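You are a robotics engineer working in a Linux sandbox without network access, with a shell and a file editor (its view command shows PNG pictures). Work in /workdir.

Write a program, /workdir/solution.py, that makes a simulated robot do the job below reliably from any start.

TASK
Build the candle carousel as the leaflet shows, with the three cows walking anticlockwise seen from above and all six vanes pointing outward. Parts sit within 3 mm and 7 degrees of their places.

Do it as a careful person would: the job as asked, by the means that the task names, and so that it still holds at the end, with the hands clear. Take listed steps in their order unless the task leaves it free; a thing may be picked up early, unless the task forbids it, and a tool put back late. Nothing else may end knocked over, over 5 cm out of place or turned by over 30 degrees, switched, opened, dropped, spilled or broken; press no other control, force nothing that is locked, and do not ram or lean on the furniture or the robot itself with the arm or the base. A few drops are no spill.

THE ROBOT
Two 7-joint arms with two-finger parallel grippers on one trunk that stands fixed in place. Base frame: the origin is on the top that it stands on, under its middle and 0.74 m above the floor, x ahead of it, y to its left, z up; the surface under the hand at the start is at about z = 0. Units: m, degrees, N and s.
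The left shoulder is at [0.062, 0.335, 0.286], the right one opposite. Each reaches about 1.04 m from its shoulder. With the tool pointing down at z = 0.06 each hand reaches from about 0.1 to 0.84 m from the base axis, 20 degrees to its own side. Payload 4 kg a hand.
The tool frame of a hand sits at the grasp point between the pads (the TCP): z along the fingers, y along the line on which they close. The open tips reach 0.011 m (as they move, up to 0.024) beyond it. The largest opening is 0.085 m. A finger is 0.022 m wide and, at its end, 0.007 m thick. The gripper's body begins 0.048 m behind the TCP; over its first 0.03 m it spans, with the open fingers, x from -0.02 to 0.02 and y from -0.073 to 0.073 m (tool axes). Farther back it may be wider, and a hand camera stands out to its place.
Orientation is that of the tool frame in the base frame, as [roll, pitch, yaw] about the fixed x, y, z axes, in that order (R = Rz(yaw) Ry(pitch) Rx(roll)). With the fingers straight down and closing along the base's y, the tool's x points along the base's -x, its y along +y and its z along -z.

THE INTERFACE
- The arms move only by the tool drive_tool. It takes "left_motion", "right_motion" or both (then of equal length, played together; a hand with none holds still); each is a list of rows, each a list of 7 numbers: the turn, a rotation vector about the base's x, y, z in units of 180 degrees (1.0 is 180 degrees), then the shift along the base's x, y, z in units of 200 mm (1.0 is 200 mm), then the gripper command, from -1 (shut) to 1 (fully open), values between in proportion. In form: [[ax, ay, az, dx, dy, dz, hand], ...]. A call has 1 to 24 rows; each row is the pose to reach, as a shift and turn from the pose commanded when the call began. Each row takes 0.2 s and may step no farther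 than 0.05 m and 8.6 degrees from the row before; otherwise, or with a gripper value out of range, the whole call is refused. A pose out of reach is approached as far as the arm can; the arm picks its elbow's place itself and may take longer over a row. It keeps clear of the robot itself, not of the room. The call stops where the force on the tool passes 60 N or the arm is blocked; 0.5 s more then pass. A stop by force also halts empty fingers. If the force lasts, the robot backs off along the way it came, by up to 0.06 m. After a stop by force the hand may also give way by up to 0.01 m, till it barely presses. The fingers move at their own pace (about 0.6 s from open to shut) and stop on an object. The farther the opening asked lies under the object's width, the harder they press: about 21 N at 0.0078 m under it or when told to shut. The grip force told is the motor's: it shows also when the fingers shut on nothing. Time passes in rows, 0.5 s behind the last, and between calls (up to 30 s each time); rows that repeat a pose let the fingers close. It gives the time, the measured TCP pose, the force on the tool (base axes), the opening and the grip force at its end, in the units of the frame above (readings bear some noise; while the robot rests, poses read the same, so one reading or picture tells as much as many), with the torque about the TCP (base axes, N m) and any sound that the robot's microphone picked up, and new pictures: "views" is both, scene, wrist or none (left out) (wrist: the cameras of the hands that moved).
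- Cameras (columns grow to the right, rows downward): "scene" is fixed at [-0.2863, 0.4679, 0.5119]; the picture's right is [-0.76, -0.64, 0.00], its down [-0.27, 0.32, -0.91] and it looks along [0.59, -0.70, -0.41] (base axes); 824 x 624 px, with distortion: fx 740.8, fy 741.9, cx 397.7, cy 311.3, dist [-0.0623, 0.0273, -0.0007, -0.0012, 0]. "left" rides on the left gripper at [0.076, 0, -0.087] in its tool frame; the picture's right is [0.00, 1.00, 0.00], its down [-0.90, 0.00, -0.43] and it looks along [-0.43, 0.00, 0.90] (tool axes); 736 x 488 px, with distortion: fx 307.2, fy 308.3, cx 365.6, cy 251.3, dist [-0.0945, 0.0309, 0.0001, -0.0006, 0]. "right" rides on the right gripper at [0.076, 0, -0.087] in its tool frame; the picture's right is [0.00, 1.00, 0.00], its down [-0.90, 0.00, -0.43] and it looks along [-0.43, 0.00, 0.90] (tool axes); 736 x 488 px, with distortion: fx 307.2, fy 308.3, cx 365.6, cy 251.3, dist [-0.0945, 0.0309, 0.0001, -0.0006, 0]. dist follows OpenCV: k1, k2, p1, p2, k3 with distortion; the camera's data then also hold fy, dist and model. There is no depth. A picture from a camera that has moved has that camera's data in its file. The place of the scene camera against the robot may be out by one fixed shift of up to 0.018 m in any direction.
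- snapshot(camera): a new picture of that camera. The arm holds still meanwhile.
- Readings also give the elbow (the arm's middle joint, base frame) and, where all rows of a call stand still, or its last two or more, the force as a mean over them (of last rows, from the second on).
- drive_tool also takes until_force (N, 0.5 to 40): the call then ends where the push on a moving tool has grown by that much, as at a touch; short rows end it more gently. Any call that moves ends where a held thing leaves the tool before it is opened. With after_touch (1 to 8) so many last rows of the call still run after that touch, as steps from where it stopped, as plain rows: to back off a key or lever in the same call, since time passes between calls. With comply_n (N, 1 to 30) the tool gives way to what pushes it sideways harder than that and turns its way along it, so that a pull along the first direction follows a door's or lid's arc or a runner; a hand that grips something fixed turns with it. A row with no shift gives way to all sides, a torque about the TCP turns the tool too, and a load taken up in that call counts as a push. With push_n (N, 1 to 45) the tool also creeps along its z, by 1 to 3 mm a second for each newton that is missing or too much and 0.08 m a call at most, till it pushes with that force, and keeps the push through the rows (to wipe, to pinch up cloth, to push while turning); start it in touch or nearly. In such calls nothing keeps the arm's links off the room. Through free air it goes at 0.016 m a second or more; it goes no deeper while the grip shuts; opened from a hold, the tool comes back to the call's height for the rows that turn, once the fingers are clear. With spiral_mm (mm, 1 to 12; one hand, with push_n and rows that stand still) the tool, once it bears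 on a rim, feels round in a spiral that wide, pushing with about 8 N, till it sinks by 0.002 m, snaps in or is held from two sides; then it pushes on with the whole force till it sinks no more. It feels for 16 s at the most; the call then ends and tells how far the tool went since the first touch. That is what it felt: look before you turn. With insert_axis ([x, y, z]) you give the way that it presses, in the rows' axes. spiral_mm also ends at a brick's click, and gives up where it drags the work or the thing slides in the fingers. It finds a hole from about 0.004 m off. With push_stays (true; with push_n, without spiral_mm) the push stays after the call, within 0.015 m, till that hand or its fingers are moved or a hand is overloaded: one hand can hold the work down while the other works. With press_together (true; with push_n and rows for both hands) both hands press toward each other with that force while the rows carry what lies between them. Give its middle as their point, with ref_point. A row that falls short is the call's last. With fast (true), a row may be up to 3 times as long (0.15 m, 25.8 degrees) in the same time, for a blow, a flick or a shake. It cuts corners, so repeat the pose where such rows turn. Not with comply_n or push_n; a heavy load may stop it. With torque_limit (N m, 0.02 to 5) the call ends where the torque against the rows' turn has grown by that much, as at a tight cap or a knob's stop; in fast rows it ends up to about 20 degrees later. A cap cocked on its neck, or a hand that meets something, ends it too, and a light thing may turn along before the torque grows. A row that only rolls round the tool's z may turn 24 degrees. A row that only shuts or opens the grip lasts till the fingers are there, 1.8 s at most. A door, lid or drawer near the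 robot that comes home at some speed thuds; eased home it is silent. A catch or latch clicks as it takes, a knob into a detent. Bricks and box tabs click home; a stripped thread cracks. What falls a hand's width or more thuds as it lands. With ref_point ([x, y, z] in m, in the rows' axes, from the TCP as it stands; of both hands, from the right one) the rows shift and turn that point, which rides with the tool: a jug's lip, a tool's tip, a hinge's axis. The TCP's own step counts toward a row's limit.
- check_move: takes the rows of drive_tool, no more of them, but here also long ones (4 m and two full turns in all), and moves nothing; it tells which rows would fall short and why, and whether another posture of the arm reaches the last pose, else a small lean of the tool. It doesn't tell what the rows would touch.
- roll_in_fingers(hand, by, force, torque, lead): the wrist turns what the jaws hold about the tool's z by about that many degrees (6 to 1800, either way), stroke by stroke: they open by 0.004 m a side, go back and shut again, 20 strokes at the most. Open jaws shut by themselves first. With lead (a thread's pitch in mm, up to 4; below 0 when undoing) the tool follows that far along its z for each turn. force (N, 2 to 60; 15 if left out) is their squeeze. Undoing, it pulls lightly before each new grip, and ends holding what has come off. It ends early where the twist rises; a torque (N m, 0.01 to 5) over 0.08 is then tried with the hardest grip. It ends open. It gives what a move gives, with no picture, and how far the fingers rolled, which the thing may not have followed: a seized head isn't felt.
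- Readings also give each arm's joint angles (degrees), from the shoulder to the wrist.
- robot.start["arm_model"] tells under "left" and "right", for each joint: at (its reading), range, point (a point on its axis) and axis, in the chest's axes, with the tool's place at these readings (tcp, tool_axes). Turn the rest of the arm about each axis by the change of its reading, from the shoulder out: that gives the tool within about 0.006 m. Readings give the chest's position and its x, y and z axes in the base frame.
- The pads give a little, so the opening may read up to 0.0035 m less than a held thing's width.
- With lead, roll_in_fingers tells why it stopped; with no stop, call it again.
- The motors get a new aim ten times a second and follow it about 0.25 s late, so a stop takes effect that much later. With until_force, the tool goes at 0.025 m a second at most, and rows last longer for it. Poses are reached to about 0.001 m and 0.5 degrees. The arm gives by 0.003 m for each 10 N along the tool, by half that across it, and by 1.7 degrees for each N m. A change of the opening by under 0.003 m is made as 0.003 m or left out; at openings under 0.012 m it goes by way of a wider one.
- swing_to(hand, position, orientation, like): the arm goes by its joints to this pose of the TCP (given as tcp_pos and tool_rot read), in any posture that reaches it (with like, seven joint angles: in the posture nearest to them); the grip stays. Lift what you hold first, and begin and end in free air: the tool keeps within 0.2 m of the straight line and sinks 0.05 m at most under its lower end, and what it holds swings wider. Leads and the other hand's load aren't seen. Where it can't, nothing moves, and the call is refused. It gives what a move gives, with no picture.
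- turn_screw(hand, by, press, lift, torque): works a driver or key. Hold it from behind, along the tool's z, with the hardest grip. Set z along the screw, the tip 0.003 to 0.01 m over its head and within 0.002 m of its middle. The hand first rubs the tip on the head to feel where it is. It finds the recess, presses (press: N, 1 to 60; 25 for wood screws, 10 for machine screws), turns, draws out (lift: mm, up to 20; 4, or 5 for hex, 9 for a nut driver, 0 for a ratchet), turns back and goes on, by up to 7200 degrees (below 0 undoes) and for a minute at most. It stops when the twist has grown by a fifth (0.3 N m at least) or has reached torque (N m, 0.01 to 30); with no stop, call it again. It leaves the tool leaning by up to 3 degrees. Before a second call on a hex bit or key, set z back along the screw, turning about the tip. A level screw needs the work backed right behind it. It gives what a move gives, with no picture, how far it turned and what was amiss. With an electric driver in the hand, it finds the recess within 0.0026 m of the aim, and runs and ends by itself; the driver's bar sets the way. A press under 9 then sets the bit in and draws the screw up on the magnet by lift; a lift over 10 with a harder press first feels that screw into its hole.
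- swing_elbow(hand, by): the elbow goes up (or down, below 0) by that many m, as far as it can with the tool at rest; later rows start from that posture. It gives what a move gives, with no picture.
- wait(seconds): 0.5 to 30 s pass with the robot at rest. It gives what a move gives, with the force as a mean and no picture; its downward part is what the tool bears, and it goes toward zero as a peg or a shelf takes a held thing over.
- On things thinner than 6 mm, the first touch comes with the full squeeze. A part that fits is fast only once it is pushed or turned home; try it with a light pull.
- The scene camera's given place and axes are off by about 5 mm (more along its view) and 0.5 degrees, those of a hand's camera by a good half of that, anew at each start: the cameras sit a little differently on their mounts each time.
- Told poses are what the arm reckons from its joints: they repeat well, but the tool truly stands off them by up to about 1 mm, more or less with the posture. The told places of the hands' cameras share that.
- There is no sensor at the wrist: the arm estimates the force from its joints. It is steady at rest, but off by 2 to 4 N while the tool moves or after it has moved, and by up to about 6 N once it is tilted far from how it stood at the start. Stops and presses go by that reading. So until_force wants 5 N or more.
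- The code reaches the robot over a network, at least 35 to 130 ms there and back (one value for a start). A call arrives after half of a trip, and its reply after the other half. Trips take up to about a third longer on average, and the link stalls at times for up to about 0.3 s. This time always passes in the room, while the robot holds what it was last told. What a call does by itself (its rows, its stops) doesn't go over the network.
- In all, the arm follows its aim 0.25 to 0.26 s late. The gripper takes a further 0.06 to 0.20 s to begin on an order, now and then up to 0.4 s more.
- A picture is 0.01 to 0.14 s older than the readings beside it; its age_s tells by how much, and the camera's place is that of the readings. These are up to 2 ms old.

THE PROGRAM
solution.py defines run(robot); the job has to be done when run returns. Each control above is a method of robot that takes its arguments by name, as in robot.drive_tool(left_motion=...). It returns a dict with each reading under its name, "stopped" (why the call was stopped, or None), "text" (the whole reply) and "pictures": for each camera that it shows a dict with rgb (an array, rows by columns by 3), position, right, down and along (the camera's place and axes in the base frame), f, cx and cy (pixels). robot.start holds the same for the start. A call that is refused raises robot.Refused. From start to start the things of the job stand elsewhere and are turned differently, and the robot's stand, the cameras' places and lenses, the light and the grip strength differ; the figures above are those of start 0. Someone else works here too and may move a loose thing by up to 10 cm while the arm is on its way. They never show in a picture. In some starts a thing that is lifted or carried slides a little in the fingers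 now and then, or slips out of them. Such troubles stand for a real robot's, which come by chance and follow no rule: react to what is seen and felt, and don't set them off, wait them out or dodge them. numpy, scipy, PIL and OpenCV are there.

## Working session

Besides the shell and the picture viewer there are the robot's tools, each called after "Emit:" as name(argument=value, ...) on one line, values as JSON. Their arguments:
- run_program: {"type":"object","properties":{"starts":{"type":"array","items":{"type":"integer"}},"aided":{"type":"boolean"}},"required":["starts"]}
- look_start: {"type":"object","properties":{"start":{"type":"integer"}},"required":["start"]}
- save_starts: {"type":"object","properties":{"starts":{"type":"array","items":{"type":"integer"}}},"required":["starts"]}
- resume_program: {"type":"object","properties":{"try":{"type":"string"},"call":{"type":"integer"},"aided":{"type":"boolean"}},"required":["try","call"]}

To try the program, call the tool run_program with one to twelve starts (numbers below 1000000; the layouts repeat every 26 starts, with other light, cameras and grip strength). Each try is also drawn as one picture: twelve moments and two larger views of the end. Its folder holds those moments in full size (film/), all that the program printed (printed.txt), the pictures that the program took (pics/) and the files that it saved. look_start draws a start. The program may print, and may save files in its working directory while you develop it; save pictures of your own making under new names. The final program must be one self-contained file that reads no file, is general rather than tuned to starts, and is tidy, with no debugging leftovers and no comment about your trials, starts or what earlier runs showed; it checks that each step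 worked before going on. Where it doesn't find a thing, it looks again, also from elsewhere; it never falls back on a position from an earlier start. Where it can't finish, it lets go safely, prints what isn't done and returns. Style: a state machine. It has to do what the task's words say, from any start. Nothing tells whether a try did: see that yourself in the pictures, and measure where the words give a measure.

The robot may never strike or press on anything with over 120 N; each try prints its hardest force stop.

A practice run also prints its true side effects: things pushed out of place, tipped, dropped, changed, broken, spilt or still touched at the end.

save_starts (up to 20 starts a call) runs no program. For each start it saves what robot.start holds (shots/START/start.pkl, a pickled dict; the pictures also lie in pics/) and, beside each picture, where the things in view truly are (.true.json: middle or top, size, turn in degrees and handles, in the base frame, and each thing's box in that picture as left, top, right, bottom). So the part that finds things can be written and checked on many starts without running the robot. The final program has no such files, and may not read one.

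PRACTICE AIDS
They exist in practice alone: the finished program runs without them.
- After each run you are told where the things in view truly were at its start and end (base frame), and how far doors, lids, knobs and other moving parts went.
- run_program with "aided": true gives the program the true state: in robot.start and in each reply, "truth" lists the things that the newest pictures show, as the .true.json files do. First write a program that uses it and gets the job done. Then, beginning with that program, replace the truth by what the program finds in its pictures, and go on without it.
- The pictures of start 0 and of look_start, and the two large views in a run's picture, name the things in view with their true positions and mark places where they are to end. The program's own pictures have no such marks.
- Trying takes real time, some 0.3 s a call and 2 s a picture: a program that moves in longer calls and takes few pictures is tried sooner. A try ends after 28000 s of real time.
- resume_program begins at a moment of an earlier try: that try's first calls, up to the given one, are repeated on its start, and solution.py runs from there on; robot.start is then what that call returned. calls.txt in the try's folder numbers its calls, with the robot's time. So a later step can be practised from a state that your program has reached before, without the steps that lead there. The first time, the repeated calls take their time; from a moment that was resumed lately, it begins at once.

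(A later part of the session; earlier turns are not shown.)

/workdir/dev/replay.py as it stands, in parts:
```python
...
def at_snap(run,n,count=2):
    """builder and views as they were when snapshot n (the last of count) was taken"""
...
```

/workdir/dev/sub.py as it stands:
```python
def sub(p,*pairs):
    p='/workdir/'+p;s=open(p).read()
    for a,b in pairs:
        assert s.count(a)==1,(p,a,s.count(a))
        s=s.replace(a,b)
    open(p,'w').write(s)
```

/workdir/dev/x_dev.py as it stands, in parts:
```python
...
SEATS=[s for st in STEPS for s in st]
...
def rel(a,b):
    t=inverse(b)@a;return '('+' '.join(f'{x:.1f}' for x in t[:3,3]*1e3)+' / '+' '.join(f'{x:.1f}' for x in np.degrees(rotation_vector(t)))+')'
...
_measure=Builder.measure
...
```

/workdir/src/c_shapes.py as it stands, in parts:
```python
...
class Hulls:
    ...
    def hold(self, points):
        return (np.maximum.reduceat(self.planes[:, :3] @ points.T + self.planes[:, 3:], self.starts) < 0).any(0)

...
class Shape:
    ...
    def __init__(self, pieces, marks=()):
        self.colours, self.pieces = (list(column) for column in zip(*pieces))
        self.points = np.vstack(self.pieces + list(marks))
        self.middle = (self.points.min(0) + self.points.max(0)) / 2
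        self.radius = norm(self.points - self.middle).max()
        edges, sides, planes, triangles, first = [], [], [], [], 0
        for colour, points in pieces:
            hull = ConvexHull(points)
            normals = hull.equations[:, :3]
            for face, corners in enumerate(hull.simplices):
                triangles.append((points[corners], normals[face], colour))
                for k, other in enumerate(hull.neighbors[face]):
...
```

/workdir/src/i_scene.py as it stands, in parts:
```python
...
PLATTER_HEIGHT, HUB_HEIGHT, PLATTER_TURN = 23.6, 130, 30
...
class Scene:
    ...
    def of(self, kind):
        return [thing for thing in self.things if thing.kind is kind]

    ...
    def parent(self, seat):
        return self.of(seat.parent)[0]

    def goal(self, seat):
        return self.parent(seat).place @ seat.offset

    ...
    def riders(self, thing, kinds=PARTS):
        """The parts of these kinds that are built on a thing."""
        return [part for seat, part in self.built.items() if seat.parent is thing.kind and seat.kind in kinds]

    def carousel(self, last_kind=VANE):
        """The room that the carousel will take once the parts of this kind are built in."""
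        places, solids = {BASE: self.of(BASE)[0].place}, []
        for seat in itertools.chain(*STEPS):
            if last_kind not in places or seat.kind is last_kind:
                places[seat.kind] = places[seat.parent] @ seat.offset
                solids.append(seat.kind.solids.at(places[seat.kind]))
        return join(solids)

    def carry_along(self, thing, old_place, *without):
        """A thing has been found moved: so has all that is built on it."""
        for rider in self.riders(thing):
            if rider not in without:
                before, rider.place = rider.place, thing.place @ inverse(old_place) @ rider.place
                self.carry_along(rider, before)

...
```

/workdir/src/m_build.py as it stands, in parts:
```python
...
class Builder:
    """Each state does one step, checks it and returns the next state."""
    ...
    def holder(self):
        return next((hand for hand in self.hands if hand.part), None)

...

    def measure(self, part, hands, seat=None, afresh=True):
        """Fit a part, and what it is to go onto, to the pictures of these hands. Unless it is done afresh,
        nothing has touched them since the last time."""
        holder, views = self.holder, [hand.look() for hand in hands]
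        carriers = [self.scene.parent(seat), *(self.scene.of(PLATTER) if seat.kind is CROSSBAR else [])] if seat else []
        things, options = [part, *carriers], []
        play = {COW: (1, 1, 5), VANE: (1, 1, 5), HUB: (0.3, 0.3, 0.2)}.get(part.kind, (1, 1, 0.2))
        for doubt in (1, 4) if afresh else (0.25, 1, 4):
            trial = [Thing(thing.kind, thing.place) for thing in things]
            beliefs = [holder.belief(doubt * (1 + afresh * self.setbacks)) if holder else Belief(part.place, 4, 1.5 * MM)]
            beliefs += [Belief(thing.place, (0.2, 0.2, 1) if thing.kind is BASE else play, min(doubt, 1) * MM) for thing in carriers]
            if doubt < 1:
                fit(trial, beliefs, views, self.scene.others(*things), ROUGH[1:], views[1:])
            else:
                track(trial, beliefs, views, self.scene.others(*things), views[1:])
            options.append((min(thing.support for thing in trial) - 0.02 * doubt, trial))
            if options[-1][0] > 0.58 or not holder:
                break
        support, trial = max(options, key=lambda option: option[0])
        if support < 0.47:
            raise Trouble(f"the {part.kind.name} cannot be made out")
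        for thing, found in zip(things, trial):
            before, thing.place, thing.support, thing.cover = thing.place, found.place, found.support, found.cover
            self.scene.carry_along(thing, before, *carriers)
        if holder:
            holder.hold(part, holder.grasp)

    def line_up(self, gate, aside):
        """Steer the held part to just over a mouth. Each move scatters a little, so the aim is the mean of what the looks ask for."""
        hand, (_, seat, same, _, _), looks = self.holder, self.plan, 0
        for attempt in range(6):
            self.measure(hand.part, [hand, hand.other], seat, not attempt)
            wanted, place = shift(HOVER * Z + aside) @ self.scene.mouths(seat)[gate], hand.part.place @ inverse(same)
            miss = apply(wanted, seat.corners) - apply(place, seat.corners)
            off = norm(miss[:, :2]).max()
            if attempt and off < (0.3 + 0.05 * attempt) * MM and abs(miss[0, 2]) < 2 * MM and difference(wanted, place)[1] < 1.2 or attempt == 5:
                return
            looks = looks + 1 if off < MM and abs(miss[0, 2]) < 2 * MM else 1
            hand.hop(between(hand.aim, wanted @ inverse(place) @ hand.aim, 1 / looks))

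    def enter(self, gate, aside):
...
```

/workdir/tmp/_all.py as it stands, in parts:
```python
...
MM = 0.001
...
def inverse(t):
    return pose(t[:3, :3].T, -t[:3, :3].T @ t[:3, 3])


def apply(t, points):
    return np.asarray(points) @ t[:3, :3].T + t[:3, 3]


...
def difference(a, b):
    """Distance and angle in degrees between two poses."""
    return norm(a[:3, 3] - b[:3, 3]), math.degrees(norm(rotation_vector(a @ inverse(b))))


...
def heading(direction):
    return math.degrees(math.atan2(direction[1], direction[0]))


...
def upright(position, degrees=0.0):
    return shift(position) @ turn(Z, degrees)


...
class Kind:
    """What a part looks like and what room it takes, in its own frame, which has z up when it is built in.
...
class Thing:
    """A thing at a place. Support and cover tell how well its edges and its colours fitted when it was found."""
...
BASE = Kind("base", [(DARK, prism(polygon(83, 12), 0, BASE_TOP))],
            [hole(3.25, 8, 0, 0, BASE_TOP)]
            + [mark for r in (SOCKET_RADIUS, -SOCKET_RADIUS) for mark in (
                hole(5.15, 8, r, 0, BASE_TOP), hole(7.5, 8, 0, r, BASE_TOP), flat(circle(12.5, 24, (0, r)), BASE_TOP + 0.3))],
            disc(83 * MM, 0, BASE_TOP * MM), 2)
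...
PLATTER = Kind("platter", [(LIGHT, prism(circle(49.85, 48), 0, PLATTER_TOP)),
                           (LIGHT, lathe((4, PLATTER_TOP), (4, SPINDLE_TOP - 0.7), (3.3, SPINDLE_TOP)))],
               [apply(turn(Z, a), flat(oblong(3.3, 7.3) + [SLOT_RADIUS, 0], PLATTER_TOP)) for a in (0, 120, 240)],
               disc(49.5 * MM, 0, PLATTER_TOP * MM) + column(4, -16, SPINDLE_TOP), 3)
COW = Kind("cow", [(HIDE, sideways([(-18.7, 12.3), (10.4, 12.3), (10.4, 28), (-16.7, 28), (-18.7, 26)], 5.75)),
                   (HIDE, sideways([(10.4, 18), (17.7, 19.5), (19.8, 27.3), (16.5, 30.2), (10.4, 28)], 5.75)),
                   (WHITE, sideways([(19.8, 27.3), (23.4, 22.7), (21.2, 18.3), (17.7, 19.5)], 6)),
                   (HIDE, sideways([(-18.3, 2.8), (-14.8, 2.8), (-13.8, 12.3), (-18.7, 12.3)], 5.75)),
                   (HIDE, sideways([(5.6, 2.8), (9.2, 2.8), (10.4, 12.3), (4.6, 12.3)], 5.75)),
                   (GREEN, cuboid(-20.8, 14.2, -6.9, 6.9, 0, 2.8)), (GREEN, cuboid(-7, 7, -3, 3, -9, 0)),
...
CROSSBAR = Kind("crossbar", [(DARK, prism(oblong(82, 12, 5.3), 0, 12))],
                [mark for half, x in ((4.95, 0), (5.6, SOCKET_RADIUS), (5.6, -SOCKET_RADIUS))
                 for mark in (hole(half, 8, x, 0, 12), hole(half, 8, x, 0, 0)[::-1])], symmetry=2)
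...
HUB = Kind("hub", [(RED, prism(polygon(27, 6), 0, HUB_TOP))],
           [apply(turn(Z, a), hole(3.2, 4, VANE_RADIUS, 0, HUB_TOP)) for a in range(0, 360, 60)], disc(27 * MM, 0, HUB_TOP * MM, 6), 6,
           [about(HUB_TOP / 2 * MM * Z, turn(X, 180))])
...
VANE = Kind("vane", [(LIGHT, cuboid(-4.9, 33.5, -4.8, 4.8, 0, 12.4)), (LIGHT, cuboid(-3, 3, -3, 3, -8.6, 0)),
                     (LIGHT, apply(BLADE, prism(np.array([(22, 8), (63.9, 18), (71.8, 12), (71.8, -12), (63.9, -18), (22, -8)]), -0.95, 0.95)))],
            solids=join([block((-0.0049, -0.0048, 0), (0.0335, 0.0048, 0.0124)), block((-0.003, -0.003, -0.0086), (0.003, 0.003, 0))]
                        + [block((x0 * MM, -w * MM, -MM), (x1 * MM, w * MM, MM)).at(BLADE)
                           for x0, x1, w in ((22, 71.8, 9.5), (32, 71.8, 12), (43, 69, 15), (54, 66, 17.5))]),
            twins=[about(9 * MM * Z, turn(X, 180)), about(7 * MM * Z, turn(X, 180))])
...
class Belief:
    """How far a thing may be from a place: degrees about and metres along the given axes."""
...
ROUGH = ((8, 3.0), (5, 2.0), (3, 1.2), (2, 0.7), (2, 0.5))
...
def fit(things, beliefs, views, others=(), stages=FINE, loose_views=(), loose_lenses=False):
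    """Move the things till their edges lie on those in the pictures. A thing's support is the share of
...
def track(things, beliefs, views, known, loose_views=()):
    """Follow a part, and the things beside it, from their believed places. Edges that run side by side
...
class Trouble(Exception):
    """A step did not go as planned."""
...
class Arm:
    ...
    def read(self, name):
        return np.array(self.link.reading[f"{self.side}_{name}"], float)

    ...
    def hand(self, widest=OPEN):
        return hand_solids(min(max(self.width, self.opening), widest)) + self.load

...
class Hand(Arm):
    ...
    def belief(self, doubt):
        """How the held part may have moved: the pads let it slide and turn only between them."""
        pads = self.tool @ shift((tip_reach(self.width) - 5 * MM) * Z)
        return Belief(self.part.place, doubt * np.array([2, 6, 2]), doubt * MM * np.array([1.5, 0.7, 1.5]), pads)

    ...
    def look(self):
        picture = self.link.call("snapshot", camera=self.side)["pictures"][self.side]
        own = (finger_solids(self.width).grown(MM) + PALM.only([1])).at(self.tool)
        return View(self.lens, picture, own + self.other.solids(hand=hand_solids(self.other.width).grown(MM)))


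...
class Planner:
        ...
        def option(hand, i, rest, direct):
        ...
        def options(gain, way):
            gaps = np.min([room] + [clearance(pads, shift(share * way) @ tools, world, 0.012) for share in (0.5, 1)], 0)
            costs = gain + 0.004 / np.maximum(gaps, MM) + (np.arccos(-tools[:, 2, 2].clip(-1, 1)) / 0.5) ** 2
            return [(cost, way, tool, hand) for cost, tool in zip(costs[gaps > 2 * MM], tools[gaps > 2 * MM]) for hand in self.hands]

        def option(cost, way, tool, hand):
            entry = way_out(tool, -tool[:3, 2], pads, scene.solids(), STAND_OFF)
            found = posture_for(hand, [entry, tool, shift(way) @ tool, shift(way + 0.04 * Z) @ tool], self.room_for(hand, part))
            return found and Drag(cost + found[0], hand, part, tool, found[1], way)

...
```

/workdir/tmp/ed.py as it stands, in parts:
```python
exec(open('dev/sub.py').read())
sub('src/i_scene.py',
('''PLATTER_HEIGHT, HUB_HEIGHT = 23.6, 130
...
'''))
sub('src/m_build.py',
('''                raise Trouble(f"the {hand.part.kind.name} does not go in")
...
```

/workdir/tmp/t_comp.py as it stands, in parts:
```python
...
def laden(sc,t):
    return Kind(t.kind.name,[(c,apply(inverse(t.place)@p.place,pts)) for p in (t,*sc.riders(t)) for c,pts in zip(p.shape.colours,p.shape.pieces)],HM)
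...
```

```bash
cd /workdir && sed -n 80,200p src/f_colour.py && grep -n "" runs/019_start83/log.txt | sed -n '/\[122[0-9]/,$p' | grep -v "step" | cut -c1-230 | head -60; cat src/k_hand.py
```

```text
    for radius in (0.1, 0.06, 0.04, 0.03, 0.03, 0.03):
        tone = np.median(found[norm((found - tone) * [0.1, 1, 1]) < radius], 0)
    return tone


class Judge:
    """Scores places of a shape by how much of its paint it covers in some views, and how little else."""

    def __init__(self, shape, belief, views, known):
        centre, reach = apply(belief.place, shape.middle), shape.radius + 2.5 * belief.spread[3:].max() + 0.005
        points, normals, self.areas, colours, self.shown = shape.patches
        self.middle, self.normals = shape.middle, normals.T.astype("f4")
        self.points = np.vstack([points.T, np.ones(len(points))]).astype("f4")
        paints, self.layers = np.unique(colours, return_inverse=True)
        self.windows = []
        for view in views:
            pixel, depth = view.project(centre)
            half = reach * view.lens.focal / max(depth - reach, 0.03) * (1 + 0.3 * norm(pixel - CENTRE) / view.lens.focal)
            low, high = (np.clip(pixel + sign * half, 0, CANVAS).astype(int) for sign in (-1, 1))
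            if depth > 0.04 and (high - low).min() > 8:
                maps = np.pad(evidence(view, list(paints), known, low, high, centre[2] + 4 * MM, depth + 5 * MM), ((0, 0), (2, 2), (2, 2)))
                lens = np.array([[view.lens.focal, 0, CENTRE[0] - low[0] + 2], [0, view.lens.focal, CENTRE[1] - low[1] + 2], [0, 0, 1]])
                self.windows.append((view.pose[:3, 3], lens @ inverse(view.pose)[:3], depth, maps, view.lens.focal))
        self.focus(0.3 * MM)

    def focus(self, blur):
        self.blurred = [np.vstack([cv2.GaussianBlur(layer, (0, 0), max(blur * focal / depth, 0.5)) for layer in maps])
                        for _, _, depth, maps, focal in self.windows]

    def __call__(self, places):
        """The area in square metres that fits less the area that does not, and the area that is in sight."""
        score, sighted = np.zeros((2, len(places)))
        for (eye, projection, depth, maps, _), image in zip(self.windows, self.blurred):
            sight = unit(np.einsum("nji,nj->ni", places[:, :3, :3], eye - places[:, :3, 3]) - self.middle)
            weights = np.maximum(sight.astype("f4") @ self.normals, 0) * self.shown[np.rint(3 * sight + 3).astype(int) @ [49, 7, 1]]
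            u, v, w = ((projection @ places).transpose(1, 0, 2).reshape(-1, 4).astype("f4") @ self.points).reshape(3, len(places), -1)
            w = 1 / np.maximum(w, 0.02)
            rows = np.clip(v * w, 0, maps.shape[1] - 1) + (self.layers * maps.shape[1]).astype("f4")
            found = cv2.remap(image, u * w, rows, cv2.INTER_LINEAR)
            weights *= w * w
            score += (weights * found) @ self.areas * depth ** 2
            sighted += (weights * (np.abs(found) > 0.02)) @ self.areas * depth ** 2
        return score, sighted

    def rate(self, thing):
        (thing.score,), (sighted,) = self(thing.place[None])
        thing.cover = thing.score / (sighted + 2e-5)


def distinct(kind, places, count, apart=0.004):
    """The first places that differ from those before them."""
    marks = kind.shape.middle + kind.shape.radius * 0.6 * np.array([Z, -Z, X, Y][:4 if kind.symmetry == 1 else 2])
    spots = np.einsum("nij,kj->nki", places[:, :3, :3], marks) + places[:, None, :3, 3]
    chosen, free = [], np.ones(len(places), bool)
    while free.any() and len(chosen) < count:
        chosen.append(np.argmax(free))
        free &= norm(spots - spots[chosen[-1]]).max(1) > apart
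    return chosen


def search(kind, belief, judge, tries):
    """The places that the colours speak for most, found by narrowing down a random crowd."""
    random = np.random.default_rng(1)
    points = kind.shape.points[ConvexHull(kind.shape.points).vertices]

    def rated(places):
        places[:, 2, 3] -= np.minimum((places[:, 2, :3] @ points.T).min(1) + places[:, 2, 3] + MM, 0)
        return judge(places)[0] - 2e-6 * len(judge.windows) * (belief.miss(places) ** 2).sum(1)

    places = belief.varied(np.tile(belief.place, (tries, 1, 1)), 9, random)
    places[0] = belief.place
    for share, children, step in ((1 / 12, 8, 4), (1 / 24, 10, 3), (1 / 50, 14, 2.2), (1 / 100, 20, 1.6), (0, 30, 1.1), (0, 30, 0.7), (0, 30, 0.5)):
        judge.focus(step * 0.6 * MM)
        places = places[np.argsort(-rated(places))[:tries // 4]]
        places = places[distinct(kind, places, max(round(tries * share), 4), 0.005)]
        spread = np.repeat([step * MM / (0.45 * kind.shape.radius), step * MM], 3)
        for _ in range(2):
            brood = belief.varied(np.repeat(places, children, 0), spread * 0.8, random)
            brood[::children] = places
            best = rated(brood).reshape(-1, children).argmax(1)
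            places = brood[best + children * np.arange(len(places))]
    scores = rated(places)
    order = np.argsort(-scores)
    return places[order][scores[order] >= scores.max() - 0.2 * abs(scores.max())]


def recognise(kind, belief, views, known, tries=600):
    """The thing at its best place within the belief, with how well its colours and its edges fit there.
    With no tries, only the edges draw it from the believed place."""
    judge = Judge(kind.shape, belief, views, known)
    if not judge.windows:
        return None
    options, places = [], list(search(kind, belief, judge, tries)) if tries else [belief.place]
    if belief.spread[:3].min() > 0.6:
        places += [place @ twin for place in places[:2] for twin in kind.twins]
    for place in places:
        thing = Thing(kind, place)
        near = Belief(place, 6, 3 * MM, shift(thing.middle)) if belief.spread[:3].max() > 0.6 else belief
        fit([thing], [near], views, known, ROUGH[1:])
        judge.rate(thing)
        options.append(thing)
    most = max([abs(thing.score) for thing in options] + [1e-9])
    return max(options, key=lambda thing: 0.6 * thing.score / most + thing.support)


def track(things, beliefs, views, known, loose_views=()):
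    """Follow a part, and the things beside it, from their believed places. Edges that run side by side
    can hold a fit at a wrong place, so the part starts from several."""
    kind, belief, options = things[0].kind, beliefs[0], []
    judge = Judge(kind.shape, belief, views, [*known, *things[1:]])
    scattered = belief.varied(np.tile(belief.place, (8, 1, 1)), 9, np.random.default_rng(0))
    for start in (belief.place, *search(kind, belief, judge, 600), *scattered):
        trial = [Thing(kind, start)] + [Thing(thing.kind, thing.place) for thing in things[1:]]
        fit(trial, beliefs, views, known, ROUGH if start is belief.place else ROUGH[1:], loose_views)
        judge.rate(trial[0])
        surprise = math.log(1 + (belief.miss(trial[0].place) ** 2).sum() / 4)
        options.append((np.mean([t.support for t in trial[1:]] + [0]) / 2 + trial[0].support + 0.2 * trial[0].cover - 0.04 * surprise, trial))
        if trial[0].support > 0.85:
            break
    for thing, best in zip(things, max(options, key=lambda option: option[0])[1]):
        thing.place, thing.support, thing.cover = best.place, best.support, best.cover
362:[1221 1910s 2668r]   measure 2 vane (-0.5 -0.2 -0.1 / -1.4 0.0 -0.5) s0.80/c0.78
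363:[1224 1913s 2672r]   measure 2 vane (-2.7 -0.9 -0.4 / 2.1 -0.4 0.1) s0.77/c0.80
364:[1228 1920s 2677r] EXAMINE 
365:[1229 1920s 2677r]   measure 1 vane (-0.2 -1.5 0.1 / -0.1 0.5 -0.0) s0.82/c0.76
366:[1229 1920s 2678r] CARRY seat 11 cost 1.34 w10 o16 z[ 0.01  0.   -1.  ] x[ 1.   -0.    0.01] tip[9.36 1.47 3.2 ]
367:[1241 1956s 2709r]   measure 2 vane (-0.4 -0.5 -2.3 / -2.5 -2.6 0.2) s0.61/c-0.01 parent (1.2 1.4 0.0 / -0.1 0.1 -1.1) s0.69 | off (-0.9 -0.1 36.3 / -2.5 -2.6 1.1) s0.71/c0.12+0.44 s0.61/c-0.01+0.69
368:[1242 1959s 2711r] INSERT 
369:[1244 1959s 2713r]   measure 2 vane (-0.3 0.5 3.7 / 2.5 2.7 -0.4) s0.84/c0.48 parent (-0.3 0.0 -0.5 / 1.0 -0.1 1.0) s0.63 | off (0.8 0.3 20.1 / 1.8 3.5 -1.2)
370:[1247 1961s 2716r]    fine 2 vane (0.1 0.1 0.1 / 0.2 -0.1 0.1) s0.82/c0.00 parent (0.1 0.1 -0.1 / 0.9 0.7 -0.3) s0.60 | off (0.2 0.8 13.1 / -0.7 0.6 0.2)
371:[1250 1962s 2720r]    fine 2 vane (-0.2 0.0 0.2 / -0.0 0.0 -0.1) s0.84/c0.22 parent (-0.2 -0.4 -2.0 / 0.5 -0.6 0.4) s0.59 | off (1.0 0.5 14.5 / 0.1 1.0 -0.3) s0.84/c0.22+0.59 s0.84/c0.21+0.61
372:[1253 1965s 2724r]    fine 2 vane (0.1 -0.2 -0.2 / 0.1 0.1 0.0) s0.83/c0.00 parent (0.0 -0.2 0.0 / 0.2 0.5 0.1) s0.59 | off (1.6 0.5 13.9 / -0.7 0.6 -0.3)
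373:[1256 1966s 2728r]    fine 2 vane (0.6 0.6 0.3 / 1.6 -0.6 0.0) s0.70/c0.00 parent (-0.0 0.2 -0.0 / -0.2 0.8 1.6) s0.54 | off (0.1 0.5 12.9 / 1.3 -1.0 -1.4) s0.84/c0.31+0.55 s0.83/c0.32+0.53
374:[1259 1969s 2733r]    fine 2 vane (-0.4 -0.1 -0.3 / -1.6 0.7 -0.0) s0.82/c0.37 parent (-0.2 -0.1 -0.6 / 0.5 0.6 -0.6) s0.56 | off (0.2 0.6 13.4 / -1.5 0.0 -0.3) s0.82/c0.37+0.56 s0.82/c0.30+0.55
375:[1263 1974s 2739r]   ENTER vane 0 [0. 0. 0.] rim (0.1 0.9 13.1 / -1.5 0.1 -0.3)
376:[1265 1974s 2742r]   measure 2 vane (0.0 -0.3 0.0 / -0.1 -0.1 0.0) s0.82/c0.29 parent (0.0 -0.2 -0.4 / -0.6 -0.1 0.2) s0.54 | off (0.0 0.5 13.8 / -1.2 -0.5 -0.5) s0.82/c0.29+0.54 s0.81/c0.27+0.54
377:[1268 1976s 2746r]    fine 2 vane (-0.2 0.1 -0.2 / 0.2 -0.1 0.0) s0.82/c0.35 parent (-0.1 -0.5 -1.8 / 0.2 0.6 -1.5) s0.57 | off (0.6 0.9 14.4 / -0.7 -0.2 1.3) s0.82/c0.35+0.57 s0.81/c0.35+0.53
378:[1271 1979s 2751r]    fine 2 vane (0.0 0.1 0.2 / -0.2 0.1 -0.0) s0.81/c0.23 parent (-0.8 -0.9 -2.4 / -0.1 0.3 -2.6) s0.51 | off (1.3 1.5 16.4 / -1.2 -0.4 3.4) s0.81/c0.23+0.51 s0.82/c0.26+0.51
379:[1274 1982s 2759r]    fine 2 vane (0.2 -0.2 0.1 / 0.1 -0.0 -0.1) s0.83/c0.36 parent (-0.9 -1.8 -1.2 / -1.3 1.3 0.9) s0.56 | off (1.4 0.1 17.8 / -0.3 -1.9 -0.8) s0.83/c0.36+0.56 s0.83/c0.34+0.59
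380:[1277 1984s 2767r]    fine 2 vane (-0.5 -0.2 -0.2 / 0.1 0.0 0.1) s0.81/c0.42 parent (0.3 -1.2 -1.3 / 0.2 0.1 1.4) s0.52 | off (1.5 -0.5 18.5 / -0.2 0.2 -1.3) s0.81/c0.42+0.52 s0.80/c0.40+0.52
381:[1280 1987s 2779r]    fine 2 vane (0.1 0.2 0.1 / -0.0 -0.0 -0.0) s0.83/c0.00 parent (-0.1 -0.1 -0.3 / 0.6 1.6 -0.1) s0.52 | off (1.7 0.5 19.0 / -2.4 -0.2 -0.1) s0.83/c0.53+0.52 s0.83/c0.41+0.51
382:[1282 1990s 2786r]   ENTER vane 0 [0. 0. 0.] rim (1.7 0.6 18.8 / -2.4 -0.2 -0.1)
383:[1284 1990s 2790r]   measure 2 vane (0.0 0.0 0.0 / 0.0 0.0 0.0) s0.83/c0.00 parent (0.0 0.0 0.0 / 0.0 0.0 0.0) s0.52 | off (1.7 0.6 18.8 / -2.4 -0.2 -0.1) s0.82/c0.48+0.44 s0.83/c0.45+0.44
384:[1284 1990s 2790r] TROUBLE the vane cannot be made out
385:[1284 1990s 2790r] RECOVER 
386:[1286 1994s 2799r] EXAMINE 
387:[1287 1994s 2800r]   measure 1 vane (0.1 0.1 -0.0 / 0.5 0.1 0.0) s0.85/c0.41
388:[1287 1994s 2800r] CARRY seat 11 cost 1.40 w10 o16 z[ 0.01 -0.01 -1.  ] x[ 1.   -0.    0.01] tip[9.8  1.12 1.77]
389:[1296 2012s 2817r]   measure 2 vane (0.0 0.0 0.0 / 0.0 0.0 0.0) s0.85/c0.41 parent (0.0 0.0 0.0 / 0.0 0.0 0.0) s0.52 | off (0.9 4.0 49.2 / -0.2 -0.1 -0.2) s0.85/c0.55+0.43 s0.85/c0.58+0.43
390:[1296 2012s 2817r] TROUBLE the vane cannot be made out
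391:[1296 2012s 2817r] RECOVER 
392:[1297 2014s 2817r] EXAMINE 
393:[1298 2014s 2818r]   measure 1 vane (-0.1 -0.2 -0.6 / 0.3 -0.1 -0.1) s0.87/c0.40
394:[1298 2014s 2818r] CARRY seat 11 cost 1.20 w10 o16 z[ 0.01 -0.02 -1.  ] x[1.   0.   0.01] tip[9.8  1.41 2.05]
395:[1306 2031s 2835r]   measure 2 vane (0.0 0.0 0.0 / 0.0 0.0 0.0) s0.87/c0.40 parent (0.0 0.0 0.0 / 0.0 0.0 0.0) s0.52 | off (0.8 3.8 48.6 / 0.0 -0.2 -0.2) s0.87/c0.10+0.43 s0.87/c0.13+0.45
396:[1306 2031s 2835r] TROUBLE the vane cannot be made out
397:[1306 2031s 2835r] RECOVER 
398:[1307 2033s 2836r] EXAMINE 
399:[1308 2033s 2837r]   measure 1 vane (-0.1 -0.0 -0.1 / -0.1 0.0 0.0) s0.85/c0.41
400:[1308 2033s 2837r] LAY_DOWN 
401:[1314 2044s 2846r]   measure 1 vane (0.8 0.4 0.3 / -0.1 -0.3 0.1) s0.77/c0.79
402:[1324 2055s 2853r] SURVEY 
403:[1376 2169s 2934r] CHOOSE 
404:[1376 2169s 2939r] PICK right vane at [304.47  99.24   7.35] up[-0.23 -0.32  0.92] cost 8.92 w10 o24 z[ 0.26  0.   -0.97] x[0.97 0.   0.26] tip[7.03 0.   3.35]
405:[1382 2202s 2954r]   sight vane (-1.2 -1.8 -0.4 / -0.8 0.4 -0.1) s0.81/c0.98 s0.74/c0.94 s0.72/c0.97
406:[1386 2209s 2957r] EXAMINE 
407:[1387 2209s 2958r]   measure 1 vane (0.3 -0.8 -0.3 / 1.0 -0.7 -0.2) s0.70/c0.81
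408:[1387 2209s 2963r] PASS_ON cost 8.37 w2 o16 z[-1.  0.  0.] x[-0.   -0.88 -0.47] tip[55.   0.  10.2]
409:[1394 2228s 2978r]   measure 2 vane (0.2 0.4 0.3 / -0.3 0.3 0.1) s0.84/c0.63
410:[1397 2231s 2982r]   measure 2 vane (-0.3 0.1 -0.3 / 0.4 -0.2 -0.2) s0.78/c0.65
411:[1401 2237s 2987r] EXAMINE 
412:[1402 2237s 2988r]   measure 1 vane (0.3 0.9 2.3 / -0.5 0.8 -0.5) s0.73/c0.78
413:[1402 2237s 2992r] PASS_ON cost 4.77 w10 o16 z[ 0.  0. -1.] x[1. 0. 0.] tip[9.25 0.   3.25]
414:[1406 2245s 2999r]   measure 2 vane (1.0 -0.4 -0.3 / 0.2 -0.3 0.1) s0.79/c0.79
415:[1409 2248s 3004r]   measure 2 vane (-0.1 -1.4 -0.8 / 0.4 -0.4 0.2) s0.78/c0.88
416:[1413 2254s 3008r] EXAMINE 
417:[1414 2254s 3009r]   measure 1 vane (-1.2 -0.1 -0.4 / -1.2 0.6 -0.1) s0.84/c0.80
418:[1414 2254s 3009r] CARRY seat 11 cost 0.94 w10 o16 z[ 0.01  0.02 -1.  ] x[ 1.   -0.    0.01] tip[10.45 -0.22  3.97]
419:[1416 2258s 3012r]   REFUSED swing_to {'hand': 'right', 'position': [0.5473319375221846, 0.05447430270837869, 0.2584496417145449], 'like': [32.30951163188562, 22.767969243134466, -10.990967231837852, 106.98875413046962, 61.010
420:[1425 2282s 3034r]   measure 2 vane (0.0 0.0 0.0 / 0.0 0.0 0.0) s0.84/c0.80 parent (0.0 0.0 0.0 / 0.0 0.0 0.0) s0.52 | off (0.9 4.1 48.6 / -0.2 0.2 0.0) s0.61/c0.21+0.39 s0.66/c0.29+0.34
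421:[1425 2282s 3034r] TROUBLE the vane cannot be made out


# ------------------------------------------------------------------ an arm with its camera and what it holds

PARKED = {"left": (-10, -18, 0, 80, 0, 105), "right": (-25, -20, -25, 76, 0, 105)}
CLEAR, EMPTY = 0.018, 0.6 * MM


def way_out(tool, direction, hand, world, least):
    """The nearest pose in a direction, at least so far off, at which the hand is well clear of the world."""
    poses = np.array([shift(step * direction) @ tool for step in np.arange(least, 0.2, 0.01)])
    gaps = clearance(hand, poses, world, CLEAR)
    blocked = np.flatnonzero(gaps < min(gaps[0], MM) - 1e-4)
    return poses[gaps[:blocked[0] if len(blocked) else None].argmax()]


class Hand(Arm):
    def __init__(self, link, side, scene):
        super().__init__(link, side)
        self.scene, self.lens = scene, Lens(link.reading["pictures"][side])
        self.other = self.part = self.grasp = None

    def surroundings(self):
        return self.scene.solids(self.part, self.other.part) + self.other.solids(margin=0.01)

    def parked(self):
        return np.r_[np.radians(PARKED[self.side]), np.clip(self.joints[6], -2.5, 2.5)]

    def go(self, q, *unseen):
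        if difference(self.kin.tool_at(q), self.tool)[0] > 0.01 or np.abs(q - self.joints).max() > 0.2:
            things = join([TABLE] + [thing.solids() for thing in self.scene.others(self.part, self.other.part)])
            if clearance(self.hand(), self.tool, things)[0] < -3 * MM:
                raise Trouble(f"the {self.side} hand is not clear of the things round it")
            self.travel(q, join([self.surroundings(), *unseen]))

    def bring(self, q, opening, *unseen):
        """Take the empty hand somewhere, with the fingers no wider on the way than they have to be."""
        if opening < self.opening:
            self.set_fingers(opening)
        self.go(q, *unseen)
        if opening > self.opening:
            self.set_fingers(opening)

    def park(self, *unseen):
        self.go(self.parked(), *unseen)

    def make_room(self):
        """Park the other arm, after this one if this one is in its way."""
        if self.other.route(self.other.parked(), self.other.surroundings()) is None:
            self.park()
        self.other.park()

    def moved(self):
        if self.part:
            self.part.place = self.tool @ inverse(self.grasp.tools[0])
            if not self.has(self.grasp):
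                raise Trouble(f"the {self.part.kind.name} slipped in the {self.side} hand")

    def has(self, grasp):
        return self.width > EMPTY and abs(self.width - grasp.widths[0]) < 4 * MM

    def grip_again(self):
        """Let the fingers finish shutting on a part that has slipped; if it is gone, it has to be looked for."""
        part, grasp = self.part, self.grasp
        self.forget()
        self.set_fingers(0)
        if self.width > EMPTY:
            self.hold(part, grasp)
        else:
            self.scene.things.remove(part)

    def hold(self, part, grasp):
        """Note how the part sits in the fingers now."""
        self.part, self.grasp = part, Grasps([inverse(part.place) @ self.tool], [self.width], *grasp.columns[2:])
        self.load = part.kind.solids.at(inverse(self.grasp.tools[0]))

    def belief(self, doubt):
        """How the held part may have moved: the pads let it slide and turn only between them."""
        pads = self.tool @ shift((tip_reach(self.width) - 5 * MM) * Z)
        return Belief(self.part.place, doubt * np.array([2, 6, 2]), doubt * MM * np.array([1.5, 0.7, 1.5]), pads)

    def forget(self):
        self.part, self.grasp, self.load = None, None, Solids()

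    def shut(self, grasp):
        self.set_fingers(0)
        if not self.has(grasp):
            raise Trouble(f"the {self.side} hand shut to {self.width / MM:.0f} mm instead of {grasp.widths[0] / MM:.0f}")

    def let_go(self):
        opening = max(self.grasp.openings[0], self.width + 4 * MM)
        self.forget()
        self.set_fingers(opening)

    def reach(self, target, pace=0.005):
        """Move straight, feeling for anything in the way. A push that is gone at rest may be the arm's own friction."""
        before = self.read("wrist_force")
        if self.slide(target, pace, until_force=8):
            if norm(self.read("wrist_force") - before) > 5 or self.slide(target, pace, until_force=8):
                raise Trouble(f"the {self.side} hand met something")

    def hop(self, target):
        """Go to a pose that is very near by way of one above it, since the joints stick over short ways."""
        if self.drive([shift(2.5 * MM * Z) @ target] * 2 + [target]):
            raise Trouble(f"the {self.side} hand was stopped")

    def lower(self, most, lag):
        """Go down in small steps till something bears the hand, so that it stays so far over its aim."""
        start = self.aim
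        for depth in np.linspace(0, most, math.ceil(max(most, 0) / (1.3 * MM)) + 1)[1:]:
            if self.drive([shift(-depth * Z) @ start]):
                raise Trouble(f"the {self.side} hand was stopped")
            if self.tool[2, 3] - start[2, 3] + depth > lag:
                return

    def leave(self, direction, least):
        """Move straight till the hand is well clear of everything."""
        if self.slide(way_out(self.aim, direction, self.hand(), self.surroundings(), least), 0.012):
            raise Trouble(f"the {self.side} hand was stopped as it left")

    def back_off(self):
        self.leave(-self.tool[:3, 2], STAND_OFF)

    def put_down(self):
        """Set what is held on whatever is under it."""
        self.slide(shift(-self.tool[2, 3] * Z) @ self.aim, 0.003, until_force=6)
        self.let_go()

    def look(self):
        picture = self.link.call("snapshot", camera=self.side)["pictures"][self.side]
        own = (finger_solids(self.width).grown(MM) + PALM.only([1])).at(self.tool)
        return View(self.lens, picture, own + self.other.solids(hand=hand_solids(self.other.width).grown(MM)))
```

```bash
cd /workdir && export OPENBLAS_NUM_THREADS=1 && cat > tmp/edit7.py <<'EOF'
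exec(open('dev/sub.py').read())
sub('src/c_shapes.py',
("""        self.colours, self.pieces = (list(column) for column in zip(*pieces))
        self.points = np.vstack(self.pieces + list(marks))
""","""        self.colours, self.pieces = (list(column) for column in zip(*pieces))
        self.marks, self.points = marks, np.vstack(self.pieces + list(marks))
"""))
sub('src/i_scene.py',
("""    def carousel(self, last_kind=VANE):
""","""    def laden(self, rotor):
        \"\"\"The platter or the hub as one thing with its cows or vanes, stood squarely on the base's axis.\"\"\"
        pieces = [(colour, apply(inverse(rotor.place) @ part.place, points))
                  for part in (rotor, *self.riders(rotor, (COW, VANE))) for colour, points in zip(part.shape.colours, part.shape.pieces)]
        base, height = self.of(BASE)[0].place, (PLATTER_HEIGHT + HUB_HEIGHT * (rotor.kind is HUB)) * MM
        return Thing(Kind(rotor.kind.name, pieces, rotor.shape.marks), base @ upright(height * Z, heading((inverse(base) @ rotor.place)[:, 0])))

    def carousel(self, last_kind=VANE):
"""))
s=open('src/m_build.py').read()
a=s.index("    def measure(self, part, hands");b=s.index("    def line_up(")
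s=s[:a]+'''    def measure(self, part, hands, seat=None, afresh=True):
        """Fit a part, and what it is to go onto, to the pictures of these hands. Unless it is done afresh,
        nothing has touched them since the last time."""
        scene, views = self.scene, [hand.look() for hand in hands]
        carriers = [scene.parent(seat), *(scene.of(PLATTER) if seat.kind is CROSSBAR else [])] if seat else []
        things = [part, *carriers]
        trial = self.fitted(things, views, scene.others(*things), afresh)
        if seat and carriers[-1].kind is not BASE:
            trial = self.second_opinion(things, trial, views, afresh)
        if min(found.support for found in trial) < 0.45:
            raise Trouble(f"the {part.kind.name} cannot be made out")
        for thing, found in zip(things, trial):
            before, thing.place, thing.support, thing.cover = thing.place, found.place, found.support, found.cover
            scene.carry_along(thing, before, *carriers)
        if self.holder:
            self.holder.hold(part, self.holder.grasp)

    def fitted(self, things, views, others, afresh):
        """Copies of a part and its carriers as the views show them; a held part that fits badly is sought farther off."""
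        holder, (part, *carriers), options = self.holder, things, []
        play = {COW: (1, 1, 5), VANE: (1, 1, 5), HUB: (0.3, 0.3, 0.2)}.get(part.kind, (1, 1, 0.2))
        for doubt in (1, 4) if afresh else (0.25, 1, 4):
            trial = [Thing(thing.kind, thing.place) for thing in things]
            beliefs = [holder.belief(doubt * (1 + afresh * self.setbacks)) if holder else Belief(part.place, 4, 1.5 * MM)]
            beliefs += [Belief(thing.place, (0.2, 0.2, 1) if thing.kind is BASE else play, min(doubt, 1) * MM) for thing in carriers]
            if doubt < 1:
                fit(trial, beliefs, views, others, ROUGH[1:], views[1:])
            else:
                track(trial, beliefs, views, others, views[1:])
            options.append((min(thing.support for thing in trial) - 0.02 * doubt, trial))
            if options[-1][0] > 0.58 or not holder:
                break
        return max(options, key=lambda option: option[0])[1]

    def second_opinion(self, things, trial, views, afresh):
        """The platter or the hub, which is the last of these things, may be too hidden by its cows or vanes to be found by itself.
        If it fits badly or strays from its seat, it is sought together with them."""
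        *rest, rotor = things
        whole, others = self.scene.laden(rotor), self.scene.others(*things, *self.scene.riders(rotor, (COW, VANE)))
        seated = whole.place

        def trust(found):
            return found[-1].support - 0.1 * max(difference(found[-1].place, seated)[0] / MM - 2, 0)

        if trust(trial) > 0.8:
            return trial
        track([whole], [Belief(seated, (3, 3, 8), MM)], views, others + trial[:-1])
        return max(trial, self.fitted([*rest, whole], views, others, afresh), key=trust)

'''+s[b:]
open('src/m_build.py','w').write(s)
EOF
python3 tmp/edit7.py && python3 dev/build.py && head -30 dev/t_fake.py && cat dev/build.py && cat > tmp/t_so.py <<'EOF'
exec(open('/workdir/dev/replay.py').read())
class H:
    def __init__(s,v): s.look=lambda:v
_so=Builder.second_opinion;info=[]
def so(self,things,trial,views,afresh):
    t=time.time();r=_so(self,things,trial,views,afresh);seated=self.scene.laden(things[-1]).place
    info[:]=['first',rel(trial[-1].place,seated),f's{trial[0].support:.2f}+{trial[-1].support:.2f}','kept' if r is trial else 'second '+rel(r[-1].place,seated)+f' s{r[0].support:.2f}+{r[-1].support:.2f}',f'{time.time()-t:.1f}s']
    return r
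Builder.second_opinion=so
run='019_start83'
for n,seat,af in [(1241,11,True),(1244,11,True),(1247,11,False),(1259,11,False),(1280,11,False),(1296,11,True),(1306,11,True),(1425,11,True),(588,8,True),(598,8,True)]:
    b,vs=at_snap(run,n,2);s=SEATS[seat]
    try: _measure(b,b.holder.part,[H(v) for v in vs],s,af)
    except Trouble as t: print('   TROUBLE',t)
    print(n,s.kind.name,*info,'off',rel(b.holder.part.place,b.scene.goal(s)),flush=True)
EOF
timeout 500 python3 tmp/t_so.py
```

```text
# plan-only rehearsal with the kinematic robot: vision and contact are stubbed
import os,sys
def setup(s):
    global _log,_calls
    os.makedirs(f'/workdir/tmp/fake/start{s}',exist_ok=True);os.chdir(f'/workdir/tmp/fake/start{s}');os.system('rm -f *.pkl');_log=open('log.txt','w');_calls=open('calls.pkl','wb');_n[0]=0
os.chdir('/workdir/tmp/fake')
exec(open('/workdir/dev/lib.py').read());exec(open('/workdir/dev/fake.py').read())
STOCK=[pickle.load(open(f'/workdir/tmp/stock{s}.pkl','rb')) for s in range(26)];RESUME=None
exec(open('/workdir/dev/x_dev.py').read());_log=sys.stdout;DEV_TROUBLES=1;MOST_PICKS=26
Hand.look=lambda s:None
Builder.sight=lambda *a:None
Builder.measure=lambda *a:None
Scene.take_stock=lambda *a:None
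def shut(s,g): s.set_fingers(0);s.link.robot.w[s.side]=g.widths[0];s.link.reading[s.side+'_gripper_width']=g.widths[0]
Hand.shut=shut
def lower(h,most,firm):
    if not h.part: return h.slide(shift(-.004*Z)@h.aim)
    pl=_B[0].plan;g=_B[0].scene.goal(pl.seat)@pl.same if isinstance(pl,Fitting) else pl.place
    h.slide(shift(-min(most,h.part.place[2,3]-g[2,3]+(.0015 if isinstance(pl,Fitting) else .001))*Z)@h.aim)
Hand.lower=lower
if __name__=='__main__':
  for s in map(int,sys.argv[1:]):
    setup(s);print('==',s,end=' ');t=time.time();_t0=t
    try: run(FakeRobot(s))
    except Exception as e:
        import traceback;traceback.print_exc()
    L=open('log.txt').read();print('    picks',L.count('PICK'),'aside',L.count('ASIDE'),'passes',L.count('PASS_ON'),'lay',L.count('LAY_DOWN'),flush=True)
# build.py            -> final program
# build.py dev [stock] [resume=path] [extra files]
import glob,sys,pickle,base64,zlib
src=''.join(open(f).read() for f in sorted(glob.glob('/workdir/src/*.py')))
args=sys.argv[1:]
if args[:1]==['dev']:
    stock=[pickle.load(open(f'/workdir/tmp/stock{s}.pkl','rb')) for s in range(26)] if 'stock' in args else []
    resume=None
    for a in args:
        if a.startswith('resume='):
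            resume=pickle.load(open(a[7:],'rb'));p=pickle.load(open('/workdir/shots/0/start.pkl','rb'))['pictures']
            resume['lenses']={s:{k:v for k,v in p[s].items() if k!='rgb'} for s in('left','right')}
    src+='\n\nimport base64,pickle,zlib\nSTOCK,RESUME=pickle.loads(zlib.decompress(base64.b64decode(%r)))\n'%base64.b64encode(zlib.compress(pickle.dumps((stock,resume))))
    src+=open('/workdir/dev/x_dev.py').read()
for f in args:
    if f.endswith('.py'): src+='\n\n'+open(f).read()
open('/workdir/solution.py','w').write(src); compile(src,'solution.py','exec')
1241 vane first (1.0 -1.1 -0.3 / 0.9 -1.8 -1.1) s0.67+0.58 second (1.1 -0.7 -0.3 / 2.4 -1.3 0.2) s0.66+0.84 1.1s off (-0.9 -0.1 36.9 / -1.4 -0.4 -0.3)
1244 vane first (0.7 -0.7 -1.2 / 2.9 -1.2 0.9) s0.84+0.67 second (0.5 -0.8 -0.4 / 2.4 -1.2 1.3) s0.82+0.81 1.1s off (0.6 -0.1 19.7 / 2.4 2.8 -1.4)
1247 vane first (0.8 -0.5 -1.3 / 4.1 -0.4 -0.3) s0.81+0.62 second (0.7 -0.8 -0.3 / 2.4 -1.2 0.2) s0.81+0.83 0.6s off (-0.3 -0.3 12.5 / 0.8 -0.4 -0.4)
1259 vane first (0.4 -1.0 -3.9 / 5.1 0.6 -0.7) s0.82+0.56 second (1.0 -0.8 0.3 / 0.9 -0.3 -0.2) s0.82+0.54 1.7s off (-2.3 -1.0 10.4 / 1.8 -3.1 -0.7)
1280 vane first (-1.5 -5.1 -11.7 / 4.0 4.7 -0.2) s0.83+0.52 second (0.1 -3.2 -1.0 / -2.3 3.9 -4.0) s0.81+0.61 0.6s off (-3.8 -1.3 10.0 / 1.8 -5.2 3.9)
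1296 vane first (-1.3 -5.9 -12.8 / 4.0 3.9 2.0) s0.85+0.45 second (0.3 -1.0 -0.9 / 2.9 -0.3 -4.5) s0.86+0.58 0.8s off (-2.0 -2.2 37.4 / 4.1 1.8 3.9)
1306 vane first (-1.3 -5.2 -12.0 / 4.3 5.2 -0.8) s0.87+0.48 second (0.9 -0.9 -0.6 / 1.9 -1.4 -3.3) s0.85+0.66 0.7s off (-2.9 -3.8 36.7 / 5.4 1.3 2.8)
1425 vane first (-3.0 -4.3 -11.5 / 3.5 5.3 -1.2) s0.61+0.39 second (-1.2 -0.6 -1.0 / 1.7 -1.7 -2.7) s0.61+0.58 1.8s off (-0.8 -6.9 37.6 / 3.6 1.0 2.8)
588 crossbar first (0.3 -1.1 -1.9 / 0.8 -0.5 0.0) s0.86+0.43 second (-0.8 0.7 -0.8 / -0.6 0.5 0.3) s0.76+0.75 2.2s off (-0.6 3.2 51.7 / 0.1 -0.6 -0.1)
598 crossbar first (-0.1 -0.2 -0.5 / 2.7 -1.5 0.0) s0.77+0.67 second (-0.7 0.6 -0.7 / -0.8 0.5 0.2) s0.72+0.75 2.3s off (-0.8 3.0 51.6 / 0.1 -0.6 -0.1)
```

```bash
cd /workdir && export OPENBLAS_NUM_THREADS=1 && cat tmp/t_wide.py; cat tmp/t_v.py; cat > tmp/t_so2.py <<'EOF'
exec(open('/workdir/dev/replay.py').read())
run='019_start83'
for n in (1247,1250,1253,1256,1259,1265,1280,1296,1306,1425):
    b,vs=at_snap(run,n,2);sc=b.scene;hub=sc.of(HUB)[0];part=b.holder.part
    whole=sc.laden(hub);seated=whole.place;oth=sc.others(part,hub,*sc.riders(hub))
    o=[]
    for bel in (Belief(seated,(3,3,8),MM),Belief(seated,(3,3,8),2*MM)):
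        w=Thing(whole.kind,seated);track([w],[bel],vs,oth+[part]);o+=[rel(w.place,seated),f's{w.support:.2f}']
        w=Thing(whole.kind,seated);track([w],[bel],vs,oth+[part],vs[1:]);o+=['L',rel(w.place,seated),f's{w.support:.2f}']
        vs[1].offset=np.eye(4)
    print(n,*o,flush=True)
EOF
timeout 500 python3 tmp/t_so2.py
```

```text
exec(open('/workdir/tmp/t_comp.py').read().split('cases=[]')[0])
ims=[]
for n in (1172,1241,1244,1259,1265,1280,1284,1296,1306,1425):
    b,vs=at_snap('019_start83',n,2);sc=b.scene;hub=sc.of(HUB)[0];R=sc.riders(hub);K=laden(sc,hub);oth=sc.others(hub,*R);t=time.time()
    top=hub.place@shift(12*MM*Z)
    f=Thing(K,hub.place);track([f],[Belief(hub.place,(3,3,8),1.5*MM,top)],vs,oth,vs[1:])
    print(n,len(R),'wide',rel(f.place,hub.place),f's{f.support:.2f} c{f.cover:.2f}','abs',f.place[:3,3]*1e3,f.place[:3,2],f'spun {sc.spun(Thing(HUB,f.place)):.1f}','view',rel(vs[1].offset,np.eye(4)),'age',vs[0].age,vs[1].age,f'{time.time()-t:.1f}s',flush=True)
    if n in(1241,1259,1296):
        for v in vs:
            im=overlay(v,[(t.shape,t.place) for t in oth if norm(t.middle-f.middle)<.2 and t.kind is not LEAFLET]+[(f.shape,f.place)],f.middle,.085,500);cv2.putText(im,f'{n}',(5,18),0,.6,(0,255,255),2);ims.append(im)
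grid(ims[::2]+ims[1::2],3)
exec(open('/workdir/dev/replay.py').read())
ims=[]
for s,n,c,half in eval(sys.argv[1]):
    b,(v,)=at_snap(s if isinstance(s,str) else f'017_start{s}',n,1);c=np.array(c)*MM if c else b.holder.part.middle
    im=overlay(v,[(t.shape,t.place) for t in b.scene.things if norm(t.middle-c)<.2 and t.kind is not LEAFLET],c,half,520);cv2.putText(im,f'{s} {n}',(5,18),0,.6,(0,255,255),2);ims.append(im)
grid(ims,min(3,len(ims)))
1247 (0.9 -0.3 1.0 / 2.2 -1.1 0.2) s0.71 L (0.9 -0.7 -0.0 / 2.4 -1.3 0.3) s0.84 (0.9 -0.3 1.0 / 2.1 -1.1 0.2) s0.69 L (1.0 -0.7 0.0 / 2.4 -1.3 0.3) s0.83
1250 (0.8 -0.3 1.0 / 2.2 -1.1 0.4) s0.72 L (0.8 -0.8 -0.0 / 2.4 -1.3 0.6) s0.82 (0.8 -0.3 1.0 / 2.2 -1.1 0.5) s0.71 L (0.8 -0.8 -0.0 / 2.4 -1.3 0.6) s0.83
1253 (0.9 -0.7 1.0 / 1.4 -0.9 0.4) s0.59 L (1.0 -0.8 -0.3 / 2.4 -1.3 0.2) s0.79 (1.0 -0.8 1.0 / 1.4 -0.9 0.4) s0.58 L (1.0 -0.8 -0.2 / 2.3 -1.3 0.2) s0.75
1256 (0.9 -0.3 0.9 / 2.0 -1.1 0.0) s0.69 L (1.0 -0.6 -0.2 / 2.4 -1.3 0.2) s0.80 (0.9 -0.3 0.9 / 2.1 -1.1 0.0) s0.69 L (1.0 -0.5 -0.2 / 2.4 -1.3 0.1) s0.81
1259 (1.0 -0.9 0.7 / 0.5 -0.2 -0.1) s0.48 L (0.6 -0.9 -0.0 / 0.7 -0.2 -0.2) s0.51 (1.1 -0.8 0.9 / 0.5 -0.5 -0.2) s0.49 L (0.8 -0.9 0.2 / 0.6 -0.1 -0.1) s0.50
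1265 (0.7 -0.3 0.9 / 0.5 0.0 -1.2) s0.71 L (0.7 -0.7 -0.2 / 0.7 -0.1 -1.1) s0.82 (0.8 -0.3 0.9 / 0.5 0.0 -1.2) s0.70 L (0.7 -0.7 -0.2 / 0.7 -0.1 -1.1) s0.82
1280 (0.1 -3.0 -0.3 / -2.9 3.5 -4.0) s0.56 L (-0.1 -3.5 -0.6 / -2.9 4.1 -4.0) s0.63 (2.4 -2.6 0.3 / -2.1 6.1 -4.4) s0.44 L (2.2 -3.1 0.0 / -2.2 6.0 -4.3) s0.45
1296 (0.4 -1.2 0.3 / 1.4 -1.6 -4.0) s0.63 L (0.8 -1.2 -0.4 / 2.2 -1.5 -4.0) s0.79 (0.7 -1.0 0.9 / 2.5 -1.8 -4.7) s0.59 L (1.0 -1.5 0.0 / 2.6 -1.6 -4.5) s0.69
1306 (-0.4 -0.6 0.1 / 2.6 0.6 -5.2) s0.57 L (-0.7 -1.1 -0.8 / 2.5 0.5 -5.1) s0.57 (-0.6 -1.4 0.2 / 2.0 0.8 -4.9) s0.52 L (-0.7 -1.4 -1.0 / 2.3 0.2 -4.9) s0.57
1425 (-0.6 0.5 -0.5 / 1.8 -1.7 -2.8) s0.53 L (-0.5 0.5 0.4 / 1.6 -1.8 -2.6) s0.59 (1.2 -2.0 -1.5 / 1.6 -1.4 -3.3) s0.52 L (1.7 -2.0 -0.3 / 1.6 -1.6 -3.3) s0.62
```

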